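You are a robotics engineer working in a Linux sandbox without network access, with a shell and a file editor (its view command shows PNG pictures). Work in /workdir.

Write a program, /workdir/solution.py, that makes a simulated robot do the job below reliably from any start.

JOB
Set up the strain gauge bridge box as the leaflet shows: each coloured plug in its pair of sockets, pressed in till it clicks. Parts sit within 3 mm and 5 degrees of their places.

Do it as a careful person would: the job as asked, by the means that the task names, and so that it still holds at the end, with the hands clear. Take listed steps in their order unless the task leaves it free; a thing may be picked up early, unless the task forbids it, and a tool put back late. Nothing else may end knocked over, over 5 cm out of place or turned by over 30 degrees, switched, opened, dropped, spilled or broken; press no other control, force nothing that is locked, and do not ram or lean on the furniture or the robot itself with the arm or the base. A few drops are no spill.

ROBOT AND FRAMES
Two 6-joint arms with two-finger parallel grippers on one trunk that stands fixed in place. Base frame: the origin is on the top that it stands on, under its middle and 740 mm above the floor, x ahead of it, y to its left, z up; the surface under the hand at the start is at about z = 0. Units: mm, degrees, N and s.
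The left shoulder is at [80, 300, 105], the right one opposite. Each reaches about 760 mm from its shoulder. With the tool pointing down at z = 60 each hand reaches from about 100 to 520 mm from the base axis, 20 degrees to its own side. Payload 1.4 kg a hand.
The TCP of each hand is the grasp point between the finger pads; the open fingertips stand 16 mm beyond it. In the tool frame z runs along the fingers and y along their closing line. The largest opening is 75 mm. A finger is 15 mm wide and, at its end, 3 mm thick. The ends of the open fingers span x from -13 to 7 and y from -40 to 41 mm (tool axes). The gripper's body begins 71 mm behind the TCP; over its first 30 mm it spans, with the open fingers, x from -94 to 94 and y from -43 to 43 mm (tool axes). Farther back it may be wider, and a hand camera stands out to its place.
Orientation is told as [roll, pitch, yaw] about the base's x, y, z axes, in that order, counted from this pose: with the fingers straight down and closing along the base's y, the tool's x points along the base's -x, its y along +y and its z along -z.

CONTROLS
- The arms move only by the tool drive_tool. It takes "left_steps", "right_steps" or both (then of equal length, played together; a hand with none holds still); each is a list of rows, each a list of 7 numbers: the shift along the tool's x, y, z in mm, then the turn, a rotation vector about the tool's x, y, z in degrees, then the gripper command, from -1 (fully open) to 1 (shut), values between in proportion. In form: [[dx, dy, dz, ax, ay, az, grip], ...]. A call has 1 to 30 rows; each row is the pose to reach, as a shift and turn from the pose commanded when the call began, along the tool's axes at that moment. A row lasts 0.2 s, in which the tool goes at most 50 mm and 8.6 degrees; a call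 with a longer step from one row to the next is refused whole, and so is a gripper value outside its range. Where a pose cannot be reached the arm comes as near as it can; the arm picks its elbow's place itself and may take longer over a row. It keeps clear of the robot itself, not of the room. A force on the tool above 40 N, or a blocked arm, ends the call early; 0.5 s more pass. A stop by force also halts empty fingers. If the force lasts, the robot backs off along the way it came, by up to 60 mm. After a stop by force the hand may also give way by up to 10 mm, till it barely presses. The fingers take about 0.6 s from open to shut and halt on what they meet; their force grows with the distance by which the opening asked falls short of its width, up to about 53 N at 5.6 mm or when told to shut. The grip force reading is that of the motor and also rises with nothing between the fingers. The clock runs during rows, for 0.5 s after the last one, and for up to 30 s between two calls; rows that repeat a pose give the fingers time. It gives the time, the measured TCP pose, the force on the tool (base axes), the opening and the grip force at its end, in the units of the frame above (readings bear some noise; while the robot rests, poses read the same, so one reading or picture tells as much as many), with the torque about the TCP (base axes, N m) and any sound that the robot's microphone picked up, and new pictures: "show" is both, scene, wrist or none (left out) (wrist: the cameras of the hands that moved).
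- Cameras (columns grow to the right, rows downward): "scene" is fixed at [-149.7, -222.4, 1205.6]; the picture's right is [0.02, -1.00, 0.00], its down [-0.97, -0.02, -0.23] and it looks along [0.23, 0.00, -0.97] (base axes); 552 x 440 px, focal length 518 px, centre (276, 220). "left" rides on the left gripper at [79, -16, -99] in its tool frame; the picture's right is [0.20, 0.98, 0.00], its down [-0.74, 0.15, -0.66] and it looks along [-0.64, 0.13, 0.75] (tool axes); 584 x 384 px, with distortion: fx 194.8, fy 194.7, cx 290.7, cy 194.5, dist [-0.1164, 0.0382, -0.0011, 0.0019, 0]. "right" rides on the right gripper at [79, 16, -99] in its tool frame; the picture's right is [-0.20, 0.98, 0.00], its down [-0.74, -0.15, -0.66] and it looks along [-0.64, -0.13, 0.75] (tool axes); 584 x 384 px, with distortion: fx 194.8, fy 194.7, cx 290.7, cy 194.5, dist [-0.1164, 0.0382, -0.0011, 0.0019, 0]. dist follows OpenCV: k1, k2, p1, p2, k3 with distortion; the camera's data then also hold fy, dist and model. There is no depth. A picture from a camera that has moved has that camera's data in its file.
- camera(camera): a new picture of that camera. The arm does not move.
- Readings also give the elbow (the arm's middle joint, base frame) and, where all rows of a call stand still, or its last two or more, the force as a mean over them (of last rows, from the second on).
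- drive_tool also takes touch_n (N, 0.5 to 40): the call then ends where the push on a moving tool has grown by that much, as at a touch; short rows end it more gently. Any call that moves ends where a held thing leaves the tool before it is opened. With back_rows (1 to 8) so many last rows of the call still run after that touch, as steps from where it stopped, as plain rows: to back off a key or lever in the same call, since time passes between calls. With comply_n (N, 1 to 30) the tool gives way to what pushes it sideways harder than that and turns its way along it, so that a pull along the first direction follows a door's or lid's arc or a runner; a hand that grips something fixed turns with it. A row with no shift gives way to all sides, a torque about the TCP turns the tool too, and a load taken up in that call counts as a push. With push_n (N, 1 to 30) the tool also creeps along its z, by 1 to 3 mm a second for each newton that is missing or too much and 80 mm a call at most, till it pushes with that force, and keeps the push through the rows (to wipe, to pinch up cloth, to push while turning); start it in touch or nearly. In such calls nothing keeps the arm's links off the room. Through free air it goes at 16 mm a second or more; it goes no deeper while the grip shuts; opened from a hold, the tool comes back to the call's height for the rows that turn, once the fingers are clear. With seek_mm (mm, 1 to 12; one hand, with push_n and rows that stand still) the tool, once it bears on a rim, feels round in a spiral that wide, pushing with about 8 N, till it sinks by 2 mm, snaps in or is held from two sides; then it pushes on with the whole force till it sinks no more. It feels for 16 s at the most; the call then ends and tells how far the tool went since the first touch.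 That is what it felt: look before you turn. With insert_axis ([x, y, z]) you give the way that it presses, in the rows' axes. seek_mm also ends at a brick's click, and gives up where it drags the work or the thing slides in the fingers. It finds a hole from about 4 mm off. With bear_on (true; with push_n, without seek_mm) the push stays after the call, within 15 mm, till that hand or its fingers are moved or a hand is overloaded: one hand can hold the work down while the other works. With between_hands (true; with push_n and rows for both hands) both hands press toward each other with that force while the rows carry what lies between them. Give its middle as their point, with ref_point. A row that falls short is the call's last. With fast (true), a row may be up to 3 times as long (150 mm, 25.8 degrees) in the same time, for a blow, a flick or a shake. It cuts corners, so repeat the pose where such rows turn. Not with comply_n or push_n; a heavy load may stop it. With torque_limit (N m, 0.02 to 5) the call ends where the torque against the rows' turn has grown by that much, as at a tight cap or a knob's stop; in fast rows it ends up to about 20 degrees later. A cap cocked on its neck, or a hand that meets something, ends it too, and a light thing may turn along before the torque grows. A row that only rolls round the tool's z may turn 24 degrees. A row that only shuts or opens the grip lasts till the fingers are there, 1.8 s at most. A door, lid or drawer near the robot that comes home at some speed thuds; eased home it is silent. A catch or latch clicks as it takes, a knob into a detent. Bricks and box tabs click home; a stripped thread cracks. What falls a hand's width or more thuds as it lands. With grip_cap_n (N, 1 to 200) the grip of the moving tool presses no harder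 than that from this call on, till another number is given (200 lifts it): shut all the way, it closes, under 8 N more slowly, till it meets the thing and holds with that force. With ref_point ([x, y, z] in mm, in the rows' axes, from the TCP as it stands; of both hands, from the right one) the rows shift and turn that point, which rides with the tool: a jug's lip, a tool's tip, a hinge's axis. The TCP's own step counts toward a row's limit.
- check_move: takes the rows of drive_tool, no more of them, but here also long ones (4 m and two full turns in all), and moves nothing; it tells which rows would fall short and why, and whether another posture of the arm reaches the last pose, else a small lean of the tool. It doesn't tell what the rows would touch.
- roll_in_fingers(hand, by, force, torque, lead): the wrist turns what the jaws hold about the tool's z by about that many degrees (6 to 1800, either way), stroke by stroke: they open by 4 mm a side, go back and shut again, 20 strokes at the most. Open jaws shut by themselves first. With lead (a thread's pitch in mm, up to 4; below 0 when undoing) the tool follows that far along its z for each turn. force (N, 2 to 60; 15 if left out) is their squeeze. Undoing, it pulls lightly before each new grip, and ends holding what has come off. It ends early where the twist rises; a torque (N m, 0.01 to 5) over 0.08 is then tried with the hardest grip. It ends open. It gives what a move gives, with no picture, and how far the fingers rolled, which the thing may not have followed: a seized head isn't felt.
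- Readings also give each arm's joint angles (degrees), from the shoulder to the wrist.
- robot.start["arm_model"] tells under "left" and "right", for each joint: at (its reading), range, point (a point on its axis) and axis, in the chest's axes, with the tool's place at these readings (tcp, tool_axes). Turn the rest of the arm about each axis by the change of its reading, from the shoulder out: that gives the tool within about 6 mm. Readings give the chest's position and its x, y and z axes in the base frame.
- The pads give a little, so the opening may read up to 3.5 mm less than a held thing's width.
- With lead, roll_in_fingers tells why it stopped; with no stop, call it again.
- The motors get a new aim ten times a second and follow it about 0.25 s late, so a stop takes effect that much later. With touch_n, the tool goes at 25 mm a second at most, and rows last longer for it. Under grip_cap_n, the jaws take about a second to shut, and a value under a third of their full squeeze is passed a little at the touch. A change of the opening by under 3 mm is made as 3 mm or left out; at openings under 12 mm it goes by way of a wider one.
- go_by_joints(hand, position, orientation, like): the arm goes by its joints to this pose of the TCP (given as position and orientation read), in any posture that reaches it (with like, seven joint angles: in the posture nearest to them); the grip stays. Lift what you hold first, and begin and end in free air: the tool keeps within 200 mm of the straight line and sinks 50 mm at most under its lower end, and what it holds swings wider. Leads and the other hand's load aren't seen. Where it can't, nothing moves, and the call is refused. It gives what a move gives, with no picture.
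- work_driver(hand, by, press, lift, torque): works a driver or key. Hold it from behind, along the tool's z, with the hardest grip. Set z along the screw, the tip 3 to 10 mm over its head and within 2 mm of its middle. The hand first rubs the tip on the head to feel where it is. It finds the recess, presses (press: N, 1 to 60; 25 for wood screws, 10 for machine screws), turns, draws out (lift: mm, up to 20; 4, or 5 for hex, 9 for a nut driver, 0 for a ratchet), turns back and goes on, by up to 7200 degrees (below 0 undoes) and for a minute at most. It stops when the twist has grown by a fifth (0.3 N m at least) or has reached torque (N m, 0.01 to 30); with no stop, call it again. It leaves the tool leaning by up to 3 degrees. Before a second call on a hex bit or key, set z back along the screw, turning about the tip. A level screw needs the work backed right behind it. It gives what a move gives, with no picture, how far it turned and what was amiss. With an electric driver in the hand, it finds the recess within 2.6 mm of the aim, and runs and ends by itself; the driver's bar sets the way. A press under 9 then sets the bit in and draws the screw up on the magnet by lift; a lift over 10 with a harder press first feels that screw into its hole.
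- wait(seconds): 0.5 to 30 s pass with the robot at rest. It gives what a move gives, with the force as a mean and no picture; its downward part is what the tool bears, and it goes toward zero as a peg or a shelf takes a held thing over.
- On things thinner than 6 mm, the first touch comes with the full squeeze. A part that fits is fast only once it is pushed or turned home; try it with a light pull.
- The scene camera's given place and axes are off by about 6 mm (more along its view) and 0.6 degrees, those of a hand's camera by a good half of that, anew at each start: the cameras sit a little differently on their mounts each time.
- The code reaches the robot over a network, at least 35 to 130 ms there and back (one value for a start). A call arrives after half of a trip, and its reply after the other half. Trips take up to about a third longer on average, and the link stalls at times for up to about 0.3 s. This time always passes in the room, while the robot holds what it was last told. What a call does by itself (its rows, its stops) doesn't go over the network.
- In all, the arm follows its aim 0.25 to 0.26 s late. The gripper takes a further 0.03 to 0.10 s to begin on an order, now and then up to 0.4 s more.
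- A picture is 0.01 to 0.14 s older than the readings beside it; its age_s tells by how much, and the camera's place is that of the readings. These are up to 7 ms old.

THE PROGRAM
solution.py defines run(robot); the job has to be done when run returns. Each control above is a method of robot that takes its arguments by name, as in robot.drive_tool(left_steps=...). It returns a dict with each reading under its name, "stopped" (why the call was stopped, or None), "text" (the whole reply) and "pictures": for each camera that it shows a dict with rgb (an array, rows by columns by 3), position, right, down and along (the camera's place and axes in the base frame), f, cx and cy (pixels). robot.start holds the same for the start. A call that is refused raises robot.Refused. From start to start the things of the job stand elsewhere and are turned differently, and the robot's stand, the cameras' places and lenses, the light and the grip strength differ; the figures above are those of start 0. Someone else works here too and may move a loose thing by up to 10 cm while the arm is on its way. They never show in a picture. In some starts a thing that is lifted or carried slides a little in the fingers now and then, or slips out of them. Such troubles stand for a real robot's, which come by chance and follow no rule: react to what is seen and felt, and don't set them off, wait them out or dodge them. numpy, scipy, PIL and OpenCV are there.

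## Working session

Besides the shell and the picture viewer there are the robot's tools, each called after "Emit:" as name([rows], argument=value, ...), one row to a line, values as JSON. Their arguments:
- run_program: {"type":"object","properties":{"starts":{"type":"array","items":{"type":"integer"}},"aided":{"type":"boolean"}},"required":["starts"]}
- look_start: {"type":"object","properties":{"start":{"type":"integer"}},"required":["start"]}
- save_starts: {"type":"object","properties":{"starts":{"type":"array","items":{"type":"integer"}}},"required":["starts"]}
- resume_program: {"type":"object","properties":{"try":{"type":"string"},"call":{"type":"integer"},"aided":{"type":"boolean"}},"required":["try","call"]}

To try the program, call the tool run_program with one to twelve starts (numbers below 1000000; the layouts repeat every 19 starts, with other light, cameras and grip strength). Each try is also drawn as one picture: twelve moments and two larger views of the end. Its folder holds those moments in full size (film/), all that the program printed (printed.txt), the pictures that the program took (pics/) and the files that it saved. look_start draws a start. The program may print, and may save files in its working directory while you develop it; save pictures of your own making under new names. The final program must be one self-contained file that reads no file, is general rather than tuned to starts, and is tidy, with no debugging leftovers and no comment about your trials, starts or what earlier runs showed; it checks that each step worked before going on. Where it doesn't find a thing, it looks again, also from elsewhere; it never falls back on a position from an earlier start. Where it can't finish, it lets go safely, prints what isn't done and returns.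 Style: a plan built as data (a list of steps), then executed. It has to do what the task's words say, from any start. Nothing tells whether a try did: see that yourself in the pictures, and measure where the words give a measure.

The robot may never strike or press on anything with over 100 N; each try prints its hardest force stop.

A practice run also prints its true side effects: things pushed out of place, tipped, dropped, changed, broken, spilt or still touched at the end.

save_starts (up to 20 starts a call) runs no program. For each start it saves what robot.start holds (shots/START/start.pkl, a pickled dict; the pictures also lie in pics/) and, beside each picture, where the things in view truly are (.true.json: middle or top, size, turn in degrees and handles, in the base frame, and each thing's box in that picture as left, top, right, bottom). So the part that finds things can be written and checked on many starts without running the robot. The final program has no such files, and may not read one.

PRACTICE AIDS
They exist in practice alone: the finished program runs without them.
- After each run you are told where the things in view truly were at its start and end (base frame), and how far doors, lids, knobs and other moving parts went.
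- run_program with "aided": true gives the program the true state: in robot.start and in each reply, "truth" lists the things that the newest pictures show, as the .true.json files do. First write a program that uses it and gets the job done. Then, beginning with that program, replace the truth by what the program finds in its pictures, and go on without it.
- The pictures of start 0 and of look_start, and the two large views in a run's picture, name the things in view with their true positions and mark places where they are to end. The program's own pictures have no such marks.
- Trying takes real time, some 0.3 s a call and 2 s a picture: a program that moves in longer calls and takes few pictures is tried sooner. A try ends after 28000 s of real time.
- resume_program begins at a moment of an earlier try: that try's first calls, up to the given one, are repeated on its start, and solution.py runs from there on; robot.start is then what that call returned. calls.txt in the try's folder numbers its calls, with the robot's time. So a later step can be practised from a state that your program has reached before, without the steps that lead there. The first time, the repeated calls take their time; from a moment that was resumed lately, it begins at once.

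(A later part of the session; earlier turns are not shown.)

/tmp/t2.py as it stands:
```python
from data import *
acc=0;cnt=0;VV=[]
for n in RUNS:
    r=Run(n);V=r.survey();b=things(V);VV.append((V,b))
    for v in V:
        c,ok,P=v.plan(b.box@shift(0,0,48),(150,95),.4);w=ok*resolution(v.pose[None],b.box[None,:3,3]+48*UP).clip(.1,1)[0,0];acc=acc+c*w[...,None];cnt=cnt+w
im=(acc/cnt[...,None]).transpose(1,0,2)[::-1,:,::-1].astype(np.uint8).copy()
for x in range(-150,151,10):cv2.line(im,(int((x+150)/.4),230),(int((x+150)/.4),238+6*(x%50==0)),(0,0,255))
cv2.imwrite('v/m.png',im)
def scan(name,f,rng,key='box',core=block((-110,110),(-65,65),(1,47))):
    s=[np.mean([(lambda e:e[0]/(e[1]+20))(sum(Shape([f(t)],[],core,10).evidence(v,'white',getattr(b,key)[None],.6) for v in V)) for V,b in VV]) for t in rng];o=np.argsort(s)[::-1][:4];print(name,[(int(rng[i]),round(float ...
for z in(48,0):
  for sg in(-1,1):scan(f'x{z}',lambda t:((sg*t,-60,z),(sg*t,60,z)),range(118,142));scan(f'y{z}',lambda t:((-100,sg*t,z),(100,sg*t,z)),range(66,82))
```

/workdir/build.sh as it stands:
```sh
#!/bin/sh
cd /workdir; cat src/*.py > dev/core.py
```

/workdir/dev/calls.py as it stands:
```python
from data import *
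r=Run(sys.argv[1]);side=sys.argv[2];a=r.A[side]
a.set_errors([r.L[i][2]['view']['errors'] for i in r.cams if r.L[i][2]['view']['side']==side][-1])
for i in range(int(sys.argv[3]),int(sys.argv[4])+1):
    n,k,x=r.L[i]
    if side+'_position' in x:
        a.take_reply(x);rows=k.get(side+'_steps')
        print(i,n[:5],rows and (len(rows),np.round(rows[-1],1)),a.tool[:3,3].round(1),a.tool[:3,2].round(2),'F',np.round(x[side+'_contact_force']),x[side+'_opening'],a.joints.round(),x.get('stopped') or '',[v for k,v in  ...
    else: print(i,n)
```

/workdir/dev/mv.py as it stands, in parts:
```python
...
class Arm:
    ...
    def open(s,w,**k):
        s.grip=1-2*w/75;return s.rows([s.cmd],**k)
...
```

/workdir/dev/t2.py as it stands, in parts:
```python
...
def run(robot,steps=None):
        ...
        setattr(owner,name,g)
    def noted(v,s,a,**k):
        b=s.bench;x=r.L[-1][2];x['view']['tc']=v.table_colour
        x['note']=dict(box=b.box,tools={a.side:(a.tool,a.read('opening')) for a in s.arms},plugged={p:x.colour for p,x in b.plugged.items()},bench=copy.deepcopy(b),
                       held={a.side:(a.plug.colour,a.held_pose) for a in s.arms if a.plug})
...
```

Emit:
run_program(starts=[6,19,26,36,1,2], aided=true)

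```text
start 6: the program ran to its end; ended at 10 s after 8 calls; force stops 0; side effects: none; picture: runs/022_start6/film.png
truly, at the start (base frame, mm): bridge box middle [248.0, -145.0, 24.0], turned -88.0 degrees; black link plug middle [288.0, 50.0, 31.0], turned -94.0 degrees; blue dummy plug middle [293.0, -363.0, 31.0], turned -92.0 degrees; yellow shunt plug middle [229.0, 80.0, 14.0], turned 177.0 degrees; white gain plug middle [381.0, -79.0, 8.0], turned -143.0 degrees; black link plug middle [399.0, -320.0, 13.0], turned 124.0 degrees; green dummy plug middle [190.0, 33.0, 14.0], turned -136.0 degrees; red shunt plug middle [380.0, -429.0, 14.0], turned -69.0 degrees; orange gain plug middle [292.0, 122.0, 31.0], turned -94.0 degrees; black link plug middle [373.0, 27.0, 14.0], turned -2.0 degrees; red shunt plug middle [291.0, -435.0, 31.0], turned -92.0 degrees; white gain plug middle [200.0, -315.0, 13.0], turned -77.0 degrees; resistor board middle [290.0, -399.0, 11.0], turned -92.0 degrees; leaflet middle [582.0, -154.0, 133.0], turned -92.0 degrees; plug board middle [288.0, 86.0, 11.0], turned -94.0 degrees
truly, at the end (base frame, mm): bridge box middle [248.0, -145.0, 24.0], turned -88.0 degrees; black link plug middle [288.0, 50.0, 31.0], turned -94.0 degrees; blue dummy plug middle [293.0, -363.0, 31.0], turned -92.0 degrees; yellow shunt plug middle [229.0, 80.0, 14.0], turned 177.0 degrees; white gain plug middle [381.0, -79.0, 8.0], turned -143.0 degrees; black link plug middle [399.0, -320.0, 13.0], turned 124.0 degrees; green dummy plug middle [190.0, 33.0, 14.0], turned -136.0 degrees; red shunt plug middle [380.0, -429.0, 14.0], turned -69.0 degrees; orange gain plug middle [292.0, 122.0, 31.0], turned -94.0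 degrees; black link plug middle [373.0, 27.0, 14.0], turned -2.0 degrees; red shunt plug middle [291.0, -435.0, 31.0], turned -92.0 degrees; white gain plug middle [200.0, -315.0, 13.0], turned -77.0 degrees; resistor board middle [290.0, -399.0, 11.0], turned -92.0 degrees; plug board middle [288.0, 86.0, 11.0], turned -94.0 degrees; leaflet middle [582.0, -154.0, 133.0], turned -92.0 degrees

start 19: the program ran to its end; ended at 9 s after 8 calls; force stops 0; side effects: none; picture: runs/022_start19/film.png
truly, at the start (base frame, mm): bridge box middle [228.0, -300.0, 24.0], turned -80.0 degrees; black link plug middle [262.0, -96.0, 31.0], turned -90.0 degrees; blue dummy plug middle [262.0, -514.0, 31.0], turned -90.0 degrees; yellow shunt plug middle [13.0, -110.0, 8.0], turned 33.0 degrees; white gain plug middle [369.0, -193.0, 8.0], turned -2.0 degrees; black link plug middle [52.0, -476.0, 8.0], turned -5.0 degrees; green dummy plug middle [404.0, 32.0, 8.0], turned 96.0 degrees; red shunt plug middle [255.0, -684.0, 8.0], turned -119.0 degrees; orange gain plug middle [262.0, -24.0, 31.0], turned -90.0 degrees; black link plug middle [331.0, 97.0, 8.0], turned 32.0 degrees; red shunt plug middle [262.0, -586.0, 31.0], turned -90.0 degrees; white gain plug middle [82.0, -704.0, 8.0], turned 144.0 degrees; leaflet middle [508.0, -290.0, 133.0], turned -89.0 degrees; plug board middle [260.0, -60.0, 11.0], turned -90.0 degrees; resistor board middle [260.0, -550.0, 11.0], turned -90.0 degrees
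truly, at the end (base frame, mm): bridge box middle [228.0, -300.0, 24.0], turned -80.0 degrees; black link plug middle [262.0, -96.0, 31.0], turned -90.0 degrees; blue dummy plug middle [262.0, -514.0, 31.0], turned -90.0 degrees; yellow shunt plug middle [13.0, -110.0, 8.0], turned 33.0 degrees; white gain plug middle [369.0, -193.0, 8.0], turned -2.0 degrees; green dummy plug middle [404.0, 32.0, 8.0], turned 96.0 degrees; red shunt plug middle [255.0, -684.0, 8.0], turned -119.0 degrees; orange gain plug middle [262.0, -24.0, 31.0], turned -90.0 degrees; black link plug middle [331.0, 97.0, 8.0], turned 32.0 degrees; red shunt plug middle [262.0, -586.0, 31.0], turned -90.0 degrees; white gain plug middle [82.0, -704.0, 8.0], turned 144.0 degrees; plug board middle [260.0, -60.0, 11.0], turned -90.0 degrees; leaflet middle [508.0, -290.0, 133.0], turned -89.0 degrees; resistor board middle [260.0, -550.0, 11.0], turned -90.0 degrees

start 26: the program ran to its end; ended at 10 s after 8 calls; force stops 0; side effects: none; picture: runs/022_start26/film.png
truly, at the start (base frame, mm): bridge box middle [297.0, -241.0, 24.0], turned -87.0 degrees; black link plug middle [312.0, -46.0, 31.0], turned -90.0 degrees; blue dummy plug middle [328.0, -461.0, 31.0], turned -99.0 degrees; yellow shunt plug middle [168.0, 115.0, 8.0], turned -45.0 degrees; white gain plug middle [245.0, -11.0, 14.0], turned -81.0 degrees; black link plug middle [341.0, -401.0, 10.0], turned 15.0 degrees; green dummy plug middle [472.0, 3.0, 8.0], turned -151.0 degrees; red shunt plug middle [157.0, -376.0, 8.0], turned -167.0 degrees; orange gain plug middle [312.0, 26.0, 31.0], turned -90.0 degrees; black link plug middle [420.0, -69.0, 13.0], turned 92.0 degrees; red shunt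 plug middle [317.0, -532.0, 31.0], turned -99.0 degrees; white gain plug middle [412.0, -567.0, 14.0], turned -147.0 degrees; resistor board middle [321.0, -496.0, 11.0], turned -99.0 degrees; plug board middle [310.0, -10.0, 11.0], turned -90.0 degrees; leaflet middle [574.0, -272.0, 133.0], turned -90.0 degrees
truly, at the end (base frame, mm): bridge box middle [297.0, -241.0, 24.0], turned -87.0 degrees; black link plug middle [312.0, -46.0, 31.0], turned -90.0 degrees; blue dummy plug middle [328.0, -461.0, 31.0], turned -99.0 degrees; yellow shunt plug middle [168.0, 115.0, 8.0], turned -45.0 degrees; white gain plug middle [245.0, -11.0, 14.0], turned -81.0 degrees; black link plug middle [341.0, -401.0, 10.0], turned 15.0 degrees; green dummy plug middle [472.0, 3.0, 8.0], turned -151.0 degrees; red shunt plug middle [157.0, -376.0, 8.0], turned -167.0 degrees; orange gain plug middle [312.0, 26.0, 31.0], turned -90.0 degrees; black link plug middle [420.0, -69.0, 13.0], turned 92.0 degrees; red shunt plug middle [317.0, -532.0, 31.0], turned -99.0 degrees; white gain plug middle [412.0, -567.0, 14.0], turned -147.0 degrees; plug board middle [310.0, -10.0, 11.0], turned -90.0 degrees; leaflet middle [574.0, -272.0, 133.0], turned -90.0 degrees; resistor board middle [321.0, -496.0, 11.0], turned -99.0 degrees

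start 36: the program ran to its end; ended at 10 s after 8 calls; force stops 0; side effects: none; picture: runs/022_start36/film.png
truly, at the start (base frame, mm): bridge box middle [206.0, -228.0, 24.0], turned -92.0 degrees; black link plug middle [268.0, 7.0, 31.0], turned -81.0 degrees; blue dummy plug middle [262.0, -414.0, 31.0], turned -90.0 degrees; yellow shunt plug middle [187.0, 33.0, 14.0], turned -97.0 degrees; white gain plug middle [179.0, 117.0, 12.0], turned -130.0 degrees; black link plug middle [352.0, -318.0, 8.0], turned 163.0 degrees; green dummy plug middle [374.0, 63.0, 12.0], turned 72.0 degrees; red shunt plug middle [333.0, -484.0, 14.0], turned 73.0 degrees; orange gain plug middle [256.0, 78.0, 31.0], turned -81.0 degrees; black link plug middle [345.0, -93.0, 8.0], turned 87.0 degrees; red shunt plug middle [262.0, -486.0, 31.0], turned -90.0 degrees; white gain plug middle [90.0, -448.0, 8.0], turned -5.0 degrees; leaflet middle [531.0, -174.0, 133.0], turned -84.0 degrees; resistor board middle [260.0, -450.0, 11.0], turned -90.0 degrees; plug board middle [260.0, 42.0, 11.0], turned -81.0 degrees
truly, at the end (base frame, mm): bridge box middle [206.0, -228.0, 24.0], turned -92.0 degrees; black link plug middle [268.0, 7.0, 31.0], turned -81.0 degrees; blue dummy plug middle [262.0, -414.0, 31.0], turned -90.0 degrees; yellow shunt plug middle [187.0, 33.0, 14.0], turned -97.0 degrees; white gain plug middle [179.0, 117.0, 12.0], turned -130.0 degrees; black link plug middle [352.0, -318.0, 8.0], turned 163.0 degrees; green dummy plug middle [374.0, 63.0, 12.0], turned 72.0 degrees; red shunt plug middle [333.0, -484.0, 14.0], turned 73.0 degrees; orange gain plug middle [256.0, 78.0, 31.0], turned -81.0 degrees; black link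 plug middle [345.0, -93.0, 8.0], turned 87.0 degrees; red shunt plug middle [262.0, -486.0, 31.0], turned -90.0 degrees; white gain plug middle [90.0, -448.0, 8.0], turned -5.0 degrees; plug board middle [260.0, 42.0, 11.0], turned -81.0 degrees; resistor board middle [260.0, -450.0, 11.0], turned -90.0 degrees; leaflet middle [531.0, -174.0, 133.0], turned -84.0 degrees

start 1: the program ran to its end; ended at 10 s after 8 calls; force stops 0; side effects: none; picture: runs/022_start1/film.png
truly, at the start (base frame, mm): bridge box middle [361.0, -203.0, 24.0], turned -53.0 degrees; black link plug middle [253.0, -24.0, 31.0], turned -45.0 degrees; blue dummy plug middle [549.0, -320.0, 31.0], turned -45.0 degrees; yellow shunt plug middle [178.0, 66.0, 13.0], turned -140.0 degrees; white gain plug middle [245.0, 143.0, 10.0], turned 30.0 degrees; black link plug middle [672.0, -280.0, 12.0], turned 105.0 degrees; green dummy plug middle [358.0, -7.0, 8.0], turned -5.0 degrees; red shunt plug middle [661.0, -463.0, 8.0], turned -39.0 degrees; orange gain plug middle [202.0, 27.0, 31.0], turned -45.0 degrees; black link plug middle [397.0, -39.0, 8.0], turned -33.0 degrees; red shunt plug middle [600.0, -371.0, 31.0], turned -45.0 degrees; white gain plug middle [493.0, -443.0, 11.0], turned 61.0 degrees; resistor board middle [573.0, -346.0, 11.0], turned -45.0 degrees; leaflet middle [578.0, 11.0, 133.0], turned -40.0 degrees; plug board middle [226.0, 0.0, 11.0], turned -45.0 degrees
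truly, at the end (base frame, mm): bridge box middle [361.0, -203.0, 24.0], turned -53.0 degrees; black link plug middle [253.0, -24.0, 31.0], turned -45.0 degrees; blue dummy plug middle [549.0, -320.0, 31.0], turned -45.0 degrees; yellow shunt plug middle [178.0, 66.0, 13.0], turned -140.0 degrees; white gain plug middle [245.0, 143.0, 10.0], turned 30.0 degrees; black link plug middle [672.0, -280.0, 12.0], turned 105.0 degrees; green dummy plug middle [358.0, -7.0, 8.0], turned -5.0 degrees; red shunt plug middle [661.0, -463.0, 8.0], turned -39.0 degrees; orange gain plug middle [202.0, 27.0, 31.0], turned -45.0 degrees; black link plug middle [397.0, -39.0, 8.0], turned -33.0 degrees; red shunt plug middle [600.0, -371.0, 31.0], turned -45.0 degrees; white gain plug middle [493.0, -443.0, 11.0], turned 61.0 degrees; plug board middle [226.0, 0.0, 11.0], turned -45.0 degrees; leaflet middle [578.0, 11.0, 133.0], turned -40.0 degrees; resistor board middle [573.0, -346.0, 11.0], turned -45.0 degrees

start 2: the program ran to its end; ended at 10 s after 8 calls; force stops 0; side effects: none; picture: runs/022_start2/film.png
truly, at the start (base frame, mm): bridge box middle [313.0, -156.0, 24.0], turned -83.0 degrees; black link plug middle [313.0, 54.0, 31.0], turned -90.0 degrees; blue dummy plug middle [312.0, -364.0, 31.0], turned -90.0 degrees; yellow shunt plug middle [281.0, 57.0, 17.0], turned -90.0 degrees; white gain plug middle [148.0, 11.0, 8.0], turned 129.0 degrees; black link plug middle [348.0, -454.0, 14.0], turned 156.0 degrees; green dummy plug middle [470.0, 92.0, 8.0], turned -34.0 degrees; red shunt plug middle [326.0, -554.0, 8.0], turned 121.0 degrees; orange gain plug middle [312.0, 126.0, 31.0], turned -90.0 degrees; black link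 plug middle [411.0, 175.0, 12.0], turned -99.0 degrees; red shunt plug middle [312.0, -436.0, 31.0], turned -90.0 degrees; white gain plug middle [179.0, -282.0, 8.0], turned 91.0 degrees; resistor board middle [310.0, -400.0, 11.0], turned -90.0 degrees; leaflet middle [543.0, -182.0, 133.0], turned -89.0 degrees; plug board middle [310.0, 90.0, 11.0], turned -90.0 degrees
truly, at the end (base frame, mm): bridge box middle [313.0, -156.0, 24.0], turned -83.0 degrees; black link plug middle [313.0, 54.0, 31.0], turned -90.0 degrees; blue dummy plug middle [312.0, -364.0, 31.0], turned -90.0 degrees; yellow shunt plug middle [281.0, 57.0, 17.0], turned -90.0 degrees; white gain plug middle [148.0, 11.0, 8.0], turned 129.0 degrees; black link plug middle [348.0, -454.0, 14.0], turned 156.0 degrees; green dummy plug middle [470.0, 92.0, 8.0], turned -34.0 degrees; red shunt plug middle [326.0, -554.0, 8.0], turned 121.0 degrees; orange gain plug middle [312.0, 126.0, 31.0], turned -90.0 degrees; black link plug middle [411.0, 175.0, 12.0], turned -99.0 degrees; red shunt plug middle [312.0, -436.0, 31.0], turned -90.0 degrees; white gain plug middle [179.0, -282.0, 8.0], turned 91.0 degrees; resistor board middle [310.0, -400.0, 11.0], turned -90.0 degrees; plug board middle [310.0, 90.0, 11.0], turned -90.0 degrees; leaflet middle [543.0, -182.0, 133.0], turned -89.0 degrees
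```

```bash
cd /workdir; tail -12 runs/022_start6/trace.txt | cut -c1-200
```

```text
          ~^^^^^^^^
  File "/workdir/dev/core.py", line 1210, in find_box
    view = self.look_from(arm, cameras, np.minimum(resolution(cameras, area), 0.65).sum(1))
  File "/workdir/dev/core.py", line 1195, in look_from
    return self.look(arm, at_plug)
           ~~~~~~~~~^^^^^^^^^^^^^^
  File "/workdir/dev/t2.py", line 24, in g
    if after: after(x,*a,**k)
              ~~~~~^^^^^^^^^^
TypeError: run.<locals>.noted() takes 3 positional arguments but 4 were given

[8 10s] real 9 cpu 1
```

```bash
cd /workdir; sed -i 's/def noted(v,s,a,\*\*k)/def noted(v,s,a,*_,**k)/' dev/t2.py; python3 -m pyflakes dev/core.py 2>&1 | head; ./build.sh
```

```text
python3.13: No module named pyflakes
```

Emit:
run_program(starts=[6,19,36,1], aided=true)

```text
start 6: the program ran to its end; ended at 998 s after 679 calls; force stops 0; side effects: none; picture: runs/023_start6/film.png
truly, at the start (base frame, mm): bridge box middle [248.0, -145.0, 24.0], turned -88.0 degrees; black link plug middle [288.0, 50.0, 31.0], turned -94.0 degrees; blue dummy plug middle [293.0, -363.0, 31.0], turned -92.0 degrees; yellow shunt plug middle [229.0, 80.0, 14.0], turned 177.0 degrees; white gain plug middle [381.0, -79.0, 8.0], turned -143.0 degrees; black link plug middle [399.0, -320.0, 13.0], turned 124.0 degrees; green dummy plug middle [190.0, 33.0, 14.0], turned -136.0 degrees; red shunt plug middle [380.0, -429.0, 14.0], turned -69.0 degrees; orange gain plug middle [292.0, 122.0, 31.0], turned -94.0 degrees; black link plug middle [373.0, 27.0, 14.0], turned -2.0 degrees; red shunt plug middle [291.0, -435.0, 31.0], turned -92.0 degrees; white gain plug middle [200.0, -315.0, 13.0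], turned -77.0 degrees; resistor board middle [290.0, -399.0, 11.0], turned -92.0 degrees; leaflet middle [582.0, -154.0, 133.0], turned -92.0 degrees; plug board middle [288.0, 86.0, 11.0], turned -94.0 degrees
truly, at the end (base frame, mm): bridge box middle [248.0, -145.0, 24.0], turned -88.0 degrees; black link plug middle [280.0, -60.0, 57.0], turned -88.0 degrees; blue dummy plug middle [281.0, -116.0, 57.0], turned 92.0 degrees; yellow shunt plug middle [283.0, -172.0, 57.0], turned -88.0 degrees; white gain plug middle [284.0, -228.0, 57.0], turned -88.0 degrees; black link plug middle [238.0, -61.0, 57.0], turned 92.0 degrees; green dummy plug middle [239.0, -117.0, 57.0], turned 92.0 degrees; red shunt plug middle [199.0, -175.0, 58.0], turned 92.0 degrees; orange gain plug middle [242.0, -228.0, 57.0], turned -88.0 degrees; black link plug middle [196.0, -62.0, 57.0], turned 92.0 degrees; red shunt plug middle [241.0, -173.0, 57.0], turned 92.0 degrees; white gain plug middle [201.0, -230.0, 57.0], turned -88.0 degrees; resistor board middle [290.0, -399.0, 11.0], turned -92.0 degrees; plug board middle [287.0, 86.0, 11.0], turned -94.0 degrees; leaflet middle [582.0, -154.0, 133.0], turned -92.0 degrees

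start 19: the program ran to its end; ended at 964 s after 758 calls; force stops 0; side effects: none; picture: runs/023_start19/film.png
truly, at the start (base frame, mm): bridge box middle [228.0, -300.0, 24.0], turned -80.0 degrees; black link plug middle [262.0, -96.0, 31.0], turned -90.0 degrees; blue dummy plug middle [262.0, -514.0, 31.0], turned -90.0 degrees; yellow shunt plug middle [13.0, -110.0, 8.0], turned 33.0 degrees; white gain plug middle [369.0, -193.0, 8.0], turned -2.0 degrees; black link plug middle [52.0, -476.0, 8.0], turned -5.0 degrees; green dummy plug middle [404.0, 32.0, 8.0], turned 96.0 degrees; red shunt plug middle [255.0, -684.0, 8.0], turned -119.0 degrees; orange gain plug middle [262.0, -24.0, 31.0], turned -90.0 degrees; black link plug middle [331.0, 97.0, 8.0], turned 32.0 degrees; red shunt plug middle [262.0, -586.0, 31.0], turned -90.0 degrees; white gain plug middle [82.0, -704.0, 8.0], turned 144.0 degrees; leaflet middle [508.0, -290.0, 133.0], turned -89.0 degrees; plug board middle [260.0, -60.0, 11.0], turned -90.0 degrees; resistor board middle [260.0, -550.0, 11.0], turned -90.0 degrees
truly, at the end (base frame, mm): bridge box middle [228.0, -300.0, 24.0], turned -80.0 degrees; black link plug middle [246.0, -212.0, 58.0], turned -80.0 degrees; blue dummy plug middle [256.0, -267.0, 57.0], turned -80.0 degrees; yellow shunt plug middle [266.0, -322.0, 57.0], turned -80.0 degrees; white gain plug middle [276.0, -377.0, 57.0], turned -80.0 degrees; black link plug middle [163.0, -226.0, 57.0], turned 100.0 degrees; green dummy plug middle [215.0, -274.0, 57.0], turned -80.0 degrees; red shunt plug middle [183.0, -337.0, 58.0], turned -80.0 degrees; orange gain plug middle [235.0, -384.0, 57.0], turned -80.0 degrees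; black link plug middle [204.0, -219.0, 57.0], turned -80.0 degrees; red shunt plug middle [225.0, -329.0, 57.0], turned -80.0 degrees; white gain plug middle [194.0, -392.0, 57.0], turned -80.0 degrees; resistor board middle [260.0, -550.0, 11.0], turned -90.0 degrees; leaflet middle [508.0, -290.0, 133.0], turned -89.0 degrees; plug board middle [259.0, -60.0, 11.0], turned -90.0 degrees

start 36: the program ran to its end; ended at 1437 s after 1194 calls; force stops 1, the hardest at 40 N; side effects: none; picture: runs/023_start36/film.png
truly, at the start (base frame, mm): bridge box middle [206.0, -228.0, 24.0], turned -92.0 degrees; black link plug middle [268.0, 7.0, 31.0], turned -81.0 degrees; blue dummy plug middle [262.0, -414.0, 31.0], turned -90.0 degrees; yellow shunt plug middle [187.0, 33.0, 14.0], turned -97.0 degrees; white gain plug middle [179.0, 117.0, 12.0], turned -130.0 degrees; black link plug middle [352.0, -318.0, 8.0], turned 163.0 degrees; green dummy plug middle [374.0, 63.0, 12.0], turned 72.0 degrees; red shunt plug middle [333.0, -484.0, 14.0], turned 73.0 degrees; orange gain plug middle [256.0, 78.0, 31.0], turned -81.0 degrees; black link plug middle [345.0, -93.0, 8.0], turned 87.0 degrees; red shunt plug middle [262.0, -486.0, 31.0], turned -90.0 degrees; white gain plug middle [90.0, -448.0, 8.0], turned -5.0 degrees; leaflet middle [531.0, -174.0, 133.0], turned -84.0 degrees; resistor board middle [260.0, -450.0, 11.0], turned -90.0 degrees; plug board middle [260.0, 42.0, 11.0], turned -81.0 degrees
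truly, at the end (base frame, mm): bridge box middle [206.0, -228.0, 24.0], turned -92.0 degrees; black link plug middle [243.0, -146.0, 58.0], turned -92.0 degrees; blue dummy plug middle [241.0, -201.0, 58.0], turned -92.0 degrees; yellow shunt plug middle [240.0, -257.0, 57.0], turned -92.0 degrees; white gain plug middle [238.0, -313.0, 57.0], turned -92.0 degrees; black link plug middle [201.0, -144.0, 57.0], turned 88.0 degrees; green dummy plug middle [199.0, -201.0, 58.0], turned -92.0 degrees; red shunt plug middle [156.0, -255.0, 57.0], turned 88.0 degrees; orange gain plug middle [196.0, -312.0, 57.0], turned -92.0 degrees; black link plug middle [159.0, -143.0, 57.0], turned 88.0 degrees; red shunt plug middle [198.0, -256.0, 58.0], turned -92.0 degrees; white gain plug middle [154.0, -311.0, 57.0], turned -92.0 degrees; resistor board middle [260.0, -450.0, 11.0], turned -90.0 degrees; plug board middle [260.0, 42.0, 11.0], turned -81.0 degrees; leaflet middle [531.0, -174.0, 133.0], turned -84.0 degrees

start 1: the program ran to its end; ended at 1206 s after 894 calls; force stops 0; side effects: none; picture: runs/023_start1/film.png
truly, at the start (base frame, mm): bridge box middle [361.0, -203.0, 24.0], turned -53.0 degrees; black link plug middle [253.0, -24.0, 31.0], turned -45.0 degrees; blue dummy plug middle [549.0, -320.0, 31.0], turned -45.0 degrees; yellow shunt plug middle [178.0, 66.0, 13.0], turned -140.0 degrees; white gain plug middle [245.0, 143.0, 10.0], turned 30.0 degrees; black link plug middle [672.0, -280.0, 12.0], turned 105.0 degrees; green dummy plug middle [358.0, -7.0, 8.0], turned -5.0 degrees; red shunt plug middle [661.0, -463.0, 8.0], turned -39.0 degrees; orange gain plug middle [202.0, 27.0, 31.0], turned -45.0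 degrees; black link plug middle [397.0, -39.0, 8.0], turned -33.0 degrees; red shunt plug middle [600.0, -371.0, 31.0], turned -45.0 degrees; white gain plug middle [493.0, -443.0, 11.0], turned 61.0 degrees; resistor board middle [573.0, -346.0, 11.0], turned -45.0 degrees; leaflet middle [578.0, 11.0, 133.0], turned -40.0 degrees; plug board middle [226.0, 0.0, 11.0], turned -45.0 degrees
truly, at the end (base frame, mm): bridge box middle [361.0, -203.0, 24.0], turned -53.0 degrees; black link plug middle [336.0, -115.0, 57.0], turned -53.0 degrees; blue dummy plug middle [371.0, -160.0, 57.0], turned -53.0 degrees; yellow shunt plug middle [405.0, -204.0, 57.0], turned -53.0 degrees; white gain plug middle [439.0, -249.0, 57.0], turned -53.0 degrees; black link plug middle [303.0, -141.0, 57.0], turned -53.0 degrees; green dummy plug middle [337.0, -185.0, 57.0], turned -53.0 degrees; red shunt plug middle [338.0, -255.0, 57.0], turned -53.0 degrees; orange gain plug middle [406.0, -274.0, 57.0], turned 127.0 degrees; black link plug middle [270.0, -167.0, 57.0], turned -53.0 degrees; red shunt plug middle [371.0, -229.0, 57.0], turned -53.0 degrees; white gain plug middle [372.0, -300.0, 57.0], turned -53.0 degrees; plug board middle [226.0, 0.0, 11.0], turned -45.0 degrees; resistor board middle [573.0, -346.0, 11.0], turned -45.0 degrees
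```

```bash
cd /workdir; cp -r src /tmp/src_023; cat > dev/sum.py <<'E'
import sys,glob,re
for f in sorted(glob.glob(f'/workdir/runs/{sys.argv[1]}*/trace.txt')):
    o=[f.split('/')[-2]];low=[]
    for l in open(f):
        m=re.match(r'\[(\d+) (\d+)s\] +(\S+) ?(.*)',l)
        if not m: o.append('\n'+l.rstrip()[:150]);continue
        i,t,k,r=m.groups();w=r.split()
        if k=='fit':o.append(f'cal{w[0]}/{w[1]}')
        elif k=='surveyed':o.append(f'S{r.replace(" []","")}@{i}')
        elif k=='take_up':o.append(f'{w[0][:3]}:{w[1][0]}{ {"16.0":"W","34.0":"N","46.0":"L"}[w[2]]}')
        elif k=='hand_over':o[-1]+='H'
        elif k=='lay_down':o[-1]+='_'
        elif k=='inspect_held':o[-1]+=f'(INSPECT@{i})'
        elif k=='plug_in':o[-1]+='>'
        elif k=='push_home':o[-1]+=f'(push@{i})'
        elif k=='press':
            z=float(r.split('[')[-1].strip('] \n').split()[-1])
            o[-1]+='!' if 'True' in r else (f'x@{i}' if z>9.5 else '') if r.startswith('[5') else '-'
        elif k=='PRINT':o.append(f'<<{i} {r.split(": ")[-1]}>>')
        elif k=='heard' and 'snap' not in r:o.append(f'<<{i} heard {r}>>')
        elif k=='consider' and .45<float(w[1])<.68:low.append(w[0][:3]+w[1])
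        elif k=='real':o.append(f'sim {t} real {r}')
    print(*o,*low,'\n')
E
python3 dev/sum.py 023
```

```text
023_start1 cal3.9/3.0 S11@120 bla:rW>! blu:rW>! yel:lNH>! whi:lNH>! bla:rN_ bla:lNH>! gre:rN_ gre:rN_ gre:rN_ gre:lNH>! red:rW>! ora:rW>! bla:rN_ bla:rN_ bla:lNH>! <<629 no hand can get at a red plug>> S2@664 red:rL_ red:lNH>! whi:rN_ whi:lN_ whi:lNH>! <<894 The bridge box is set up.>> sim 1206 real 1881 cpu 128 bla0.48 

023_start19 cal2.9/3.0 S11@107 bla:rW>! blu:rW>! yel:rL_ yel:lNH>! whi:lNH>! bla:lNH>! gre:lNH>! red:rW>! ora:rW>! bla:rN_ bla:lNH>! red:rN_ red:lNH>! whi:rN_ whi:lNH>! <<758 The bridge box is set up.>> sim 964 real 1427 cpu 99 whi0.62 

023_start36 cal4.3/3.5 S11@93 bla:rN_ bla:rN_ bla:rN_ bla:rN_ bla:rW>! blu:rW>! yel:rN <<314 the arm would meet the robot's body; short by 12.0 mm and 6.0 degrees)>>_ yel:lNH>! whi:lNH>! bla:rNH>-(push@487)! gre:lN <<508 the left hand was held up>> gre:rN_ gre:rN_ gre:rN_ <<580 the box is not where it was>> S5@623_ gre:lNH>! red:rW>! ora:rW>! bla:lNH>! red:rN_ red:lNH>! whi:rN_ whi:lN_ whi:lN_ <<1061 the box is not where it was>> S0@1083H>x@1121x@1129x@1138-(push@1164)! <<1193 The bridge box is set up.>> sim 1437 real 2254 cpu 163 

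023_start6 cal2.9/3.5 S11@100 bla:lW>-(push@130)! blu:rW>! yel:lNH>! whi:rN_ whi:lNH>! bla:rNH>! gre:rNH>! red:rN_ red:rW>! ora:rW>! bla:lN_ bla:lNH>! red:lNH>! whi:rLH_ whi:lNH>! <<679 The bridge box is set up.>> sim 998 real 1590 cpu 103 
```

```bash
cd /workdir; ./tr 023_start36 300 325 "wide"; ./py dev/calls.py 023_start36 right 308 316 | cut -c1-260; ./tr 023_start36 495 510; ./py dev/calls.py 023_start36 left 501 508 | cut -c1-220; ./tr 023_start36 575 581;  ./tr 023_start36 1010 1165 "wide"
```

```text
[301 404s]   refit held 0.90 [-0.2  0.4  0.6 -0.5  0.1  0.1] err [ 1.3 -0.5  0.5] tilt -2 yaw 1
[314 414s] PRINT plug yellow into shunt 1: the right arm stopped: row 6 (row 6: the arm would meet the robot's body; short by 12.0 mm and 6.0 degrees)
[319 416s] lay_down right [111.  26.  10.]
[321 420s]   refit held 0.97 [ 0.3  0.1  0.9 -0.2  0.2  0.2] err [-0.7 -0.4 -0.8] tilt -1 yaw 1
[321 420s]   seek white 0.66 None
308 check_move
309 check_move
310 check_move
311 check_move
312 check_move
313 drive (20, array([-134.3,  184.7,  -44.8,   13.5,   -7.9,   61. ,    1. ])) [  23.7 -136.1  119.6] [ 0.02  0.22 -0.97] F [ 3. -1. -1.] 33.3 [110. -24. 123.  68.  97.  -4.]  
314 drive (20, array([-12.9,  21.1,  44.5,  -5.2,  12.2,   3.4,   1. ])) [  28.6 -140.4   95.5] [ 0.21  0.07 -0.98] F [ 2. -1. -0.] 33.3 [112. -14. 123.  70. 104.  15.]  ["row 6 (row 6: the arm would meet the robot's body; short by 12.0 mm and 6.0 degrees)"]
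315 wait None [  28.7 -140.7   95.5] [ 0.21  0.07 -0.98] F [ 0. -0. -1.] 33.3 [112. -14. 123.  70. 104.  15.]  
316 wait None [  28.7 -140.7   95.5] [ 0.21  0.07 -0.98] F [ 0. -0.  1.] 33.3 [112. -14. 123.  70. 104.  15.]  
[496 639s] heard snap
[497 640s]   press [6, 14, 20, 25, 29, 33] True [2.7 4.  0.5]
[499 642s] take_up green left 34.0 0.7 50.0 [382.  61.  11.]
[502 649s]   seek white 0.51 None
[502 649s]   refit pick 0.99 [ 0.5 -0.1 -0.5 -1.  -0.5  0.2] err [-0.6 -0.3 -0.5] tilt -1 yaw -0
[506 652s]   refit pick 0.99 [-0.5  0.   0.  -0.2 -0.2  0.1] err [-0.2 -0.3 -0.6] tilt -1 yaw -0
[508 656s] PRINT plug green into dummy 2: the left hand was held up
[510 658s] take_up green right 34.0 4.8 50.0 [381.  61.  11.]
501 drive (12, array([   1.2, -255.6,  203.4,   12.5,   26.6,   23.3,   -0.3])) [377.3  65.7  74.6] [ 0.17 -0.14 -0.98] F [-3.  2. -1.] 50.1 [34. 28. 80. 63. 89. 13.]  
502 camera
503 drive (3, array([ 4.8,  1.6, 26.1, -0.1, -1. ,  0.5, -0.3])) [380.   65.1  51.2] [ 0.19 -0.14 -0.97] F [ 2. -2.  2.] 50.1 [34. 29. 85. 56. 89. 13.]  
504 drive (1, array([ 2. , -3.2,  0. ,  0. , -0.6,  0.6, -0.3])) [375.4  63.1  46.3] [ 0.19 -0.14 -0.97] F [ 5. -3.  1.] 50.1 [34. 28. 87. 55. 90. 13.]  
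505 drive (1, array([ 0.6,  0.1, -2.5,  0. , -0. , -0.1, -0.3])) [375.5  63.   49.6] [ 0.2  -0.15 -0.97] F [ 2. -1. -1.] 50.1 [34. 28. 87. 55. 89. 13.]  
506 camera
507 drive (3, array([ 4.4,  0.5, 23.6, -0. , -0.2,  0.2, -0.3])) [375.3  62.7  30.9] [ 0.21 -0.15 -0.97] F [ 2. -1.  2.] 50.1 [34. 28. 90. 50. 90. 13.]  
508 drive (3, array([ -4.5,  -0.4, -23.5,   0. ,   0.2,  -0.2,  -0.3])) [373.4  64.4  46.8] [ 0.19 -0.14 -0.97] F [-3.  2. -2.] 50.1 [34. 28. 87. 55. 90. 13.]  
[578 722s] lay_down right [115. -43.   9.]
[580 725s]   refit held 0.89 [-0.2  0.  -0.5  0.9 -0.1 -0. ] err [0.4 0.2 0.1] tilt 1 yaw 0
[580 725s]   seek white 1.53 [ -4.6 -10.8   0.5]
[580 725s] PRINT plug green into dummy 2: the box is not where it was
[1025 1219s] take_up white left 34.0 0.0 50.0 [208. 250.   8.]
[1027 1226s]   seek white 0.46 None
[1027 1226s]   refit pick 0.95 [ 0.2  0.2  0.3  0.2 -0.1  0.4] err [-0.6 -0.8 -0.3] tilt 1 yaw -1
[1030 1229s]   refit pick 0.84 [ 0.1  0.3 -0.2  0.6  0.2  0.4] err [-0.6 -1.1 -0.1] tilt 1 yaw -0
[1035 1235s]   opening 33.3
[1037 1237s]   refit held 0.56 [ 0.4  0.3  0.1 -1.4 -0.2 -0.1] err [-1.  -1.6  0.5] tilt -0 yaw 1
[1059 1237s] lay_down left [242. 208.   9.]
[1061 1243s]   refit held 0.57 [ 0.4 -0.2  0.1 -1.3 -0.2 -0.1] err [-0.7 -0.9  0.8] tilt 0 yaw 1
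[1061 1243s]   seek white 1.17 [-41.3  -0.1   0.4]
[1061 1243s] PRINT plug white into gain 3: the box is not where it was
[1064 1248s] survey
[1083 1289s]   seek white 1.00 [0.3 0.6 0.3]
[1083 1289s]   seek grey 1.18 [-0.3 -0.   0.3]
[1083 1289s]   seek grey 1.09 [ 1.2 -0.  -0.1]
[1083 1289s]   seek white 0.74 [ 0.9  4.8 -0.4]
[1083 1289s] surveyed 0 []
[1090 1304s] hand_over left [330.  24. 154.] 0.0
[1092 1308s]   refit held 0.70 [-0.1 -0.2  0.2 -1.3 -0.   0.2] err [0.2 0.3 0.1] tilt 0 yaw 1
[1096 1314s]   refit hand 0.34 [ 1.3  0.1 -0.2 -0.1 -0.3  0.4] err [-1.4  0.4  0.6] tilt 1 yaw 1
[1099 1316s]   refit hand 0.31 [ 0.4  0.4 -0.1  0.   0.1 -0.2] err [-0.5  0.1  0.4] tilt 0 yaw 1
[1102 1320s]   opening 15.3
[1106 1322s]   refit meas 0.40 [-0.7 -0.1  0.6  0.  -0.3  0. ] err [0.2 0.5 0.3] tilt 1 yaw 1
[1110 1327s] plug_in right (3, 'gain') [0. 0. 0.] 28 [ 0.5  0.  15.3]
[1113 1337s]   refit held 0.19 [-0.6 -0.4 -0.2  0.1  0.5 -0.1] err [ 0.1  0.2 -0.2] tilt 1 yaw 0
[1113 1337s]   seek white 1.15 [-0.9  0.7  0.2]
[1113 1337s]   box [0. 0.] [0.3 0.8 0.3]
[1115 1338s]   refit held 0.19 [-0.6 -0.5 -0.2  0.1  0.6 -0.1] err [-0.1  0.5 -0.7] tilt 0 yaw 0
[1115 1338s]   box [0. 0.] [0.3 0.8 0.3]
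[1121 1345s]   press [5, 11] False [ 0.7 -0.3  9.8]
[1123 1346s]   refit held 0.14 [-0.7  0.7 -0.8 -0.2  1.2 -0. ] err [-0.5 -0.5  0.2] tilt 1 yaw 0
[1123 1346s]   box [0. 0.] [0.3 0.8 0.3]
[1129 1352s]   press [5, 11] False [-1.5 -0.6  9.7]
[1131 1353s]   refit held 0.16 [-0.7  0.4 -0.3  0.   0.8 -0. ] err [-0.1 -0.6  0.1] tilt 0 yaw 0
[1131 1353s]   box [0. 0.] [0.3 0.8 0.3]
[1138 1360s]   press [5, 11] False [ 1.8 -0.4 10.4]
[1140 1361s]   refit held 0.15 [-0.4 -0.4 -0.3  0.2  0.4 -0.1] err [-0.6  0.7 -0.1] tilt -0 yaw 0
[1140 1361s]   box [0. 0.] [0.3 0.8 0.3]
[1146 1367s]   press [5, 11] False [ 1.2 -2.5  6.4]
[1154 1374s]   press [15, 19, 23, 27] False [ 1.  -2.4  7. ]
[1164 1388s]   refit proud 0.74 [ 0.6  0.2  2.7 -0.1  0.  -0. ] err [-0.4 -0.5  0.8] tilt -1 yaw 0
[1164 1388s] push_home (3, 'gain')
```

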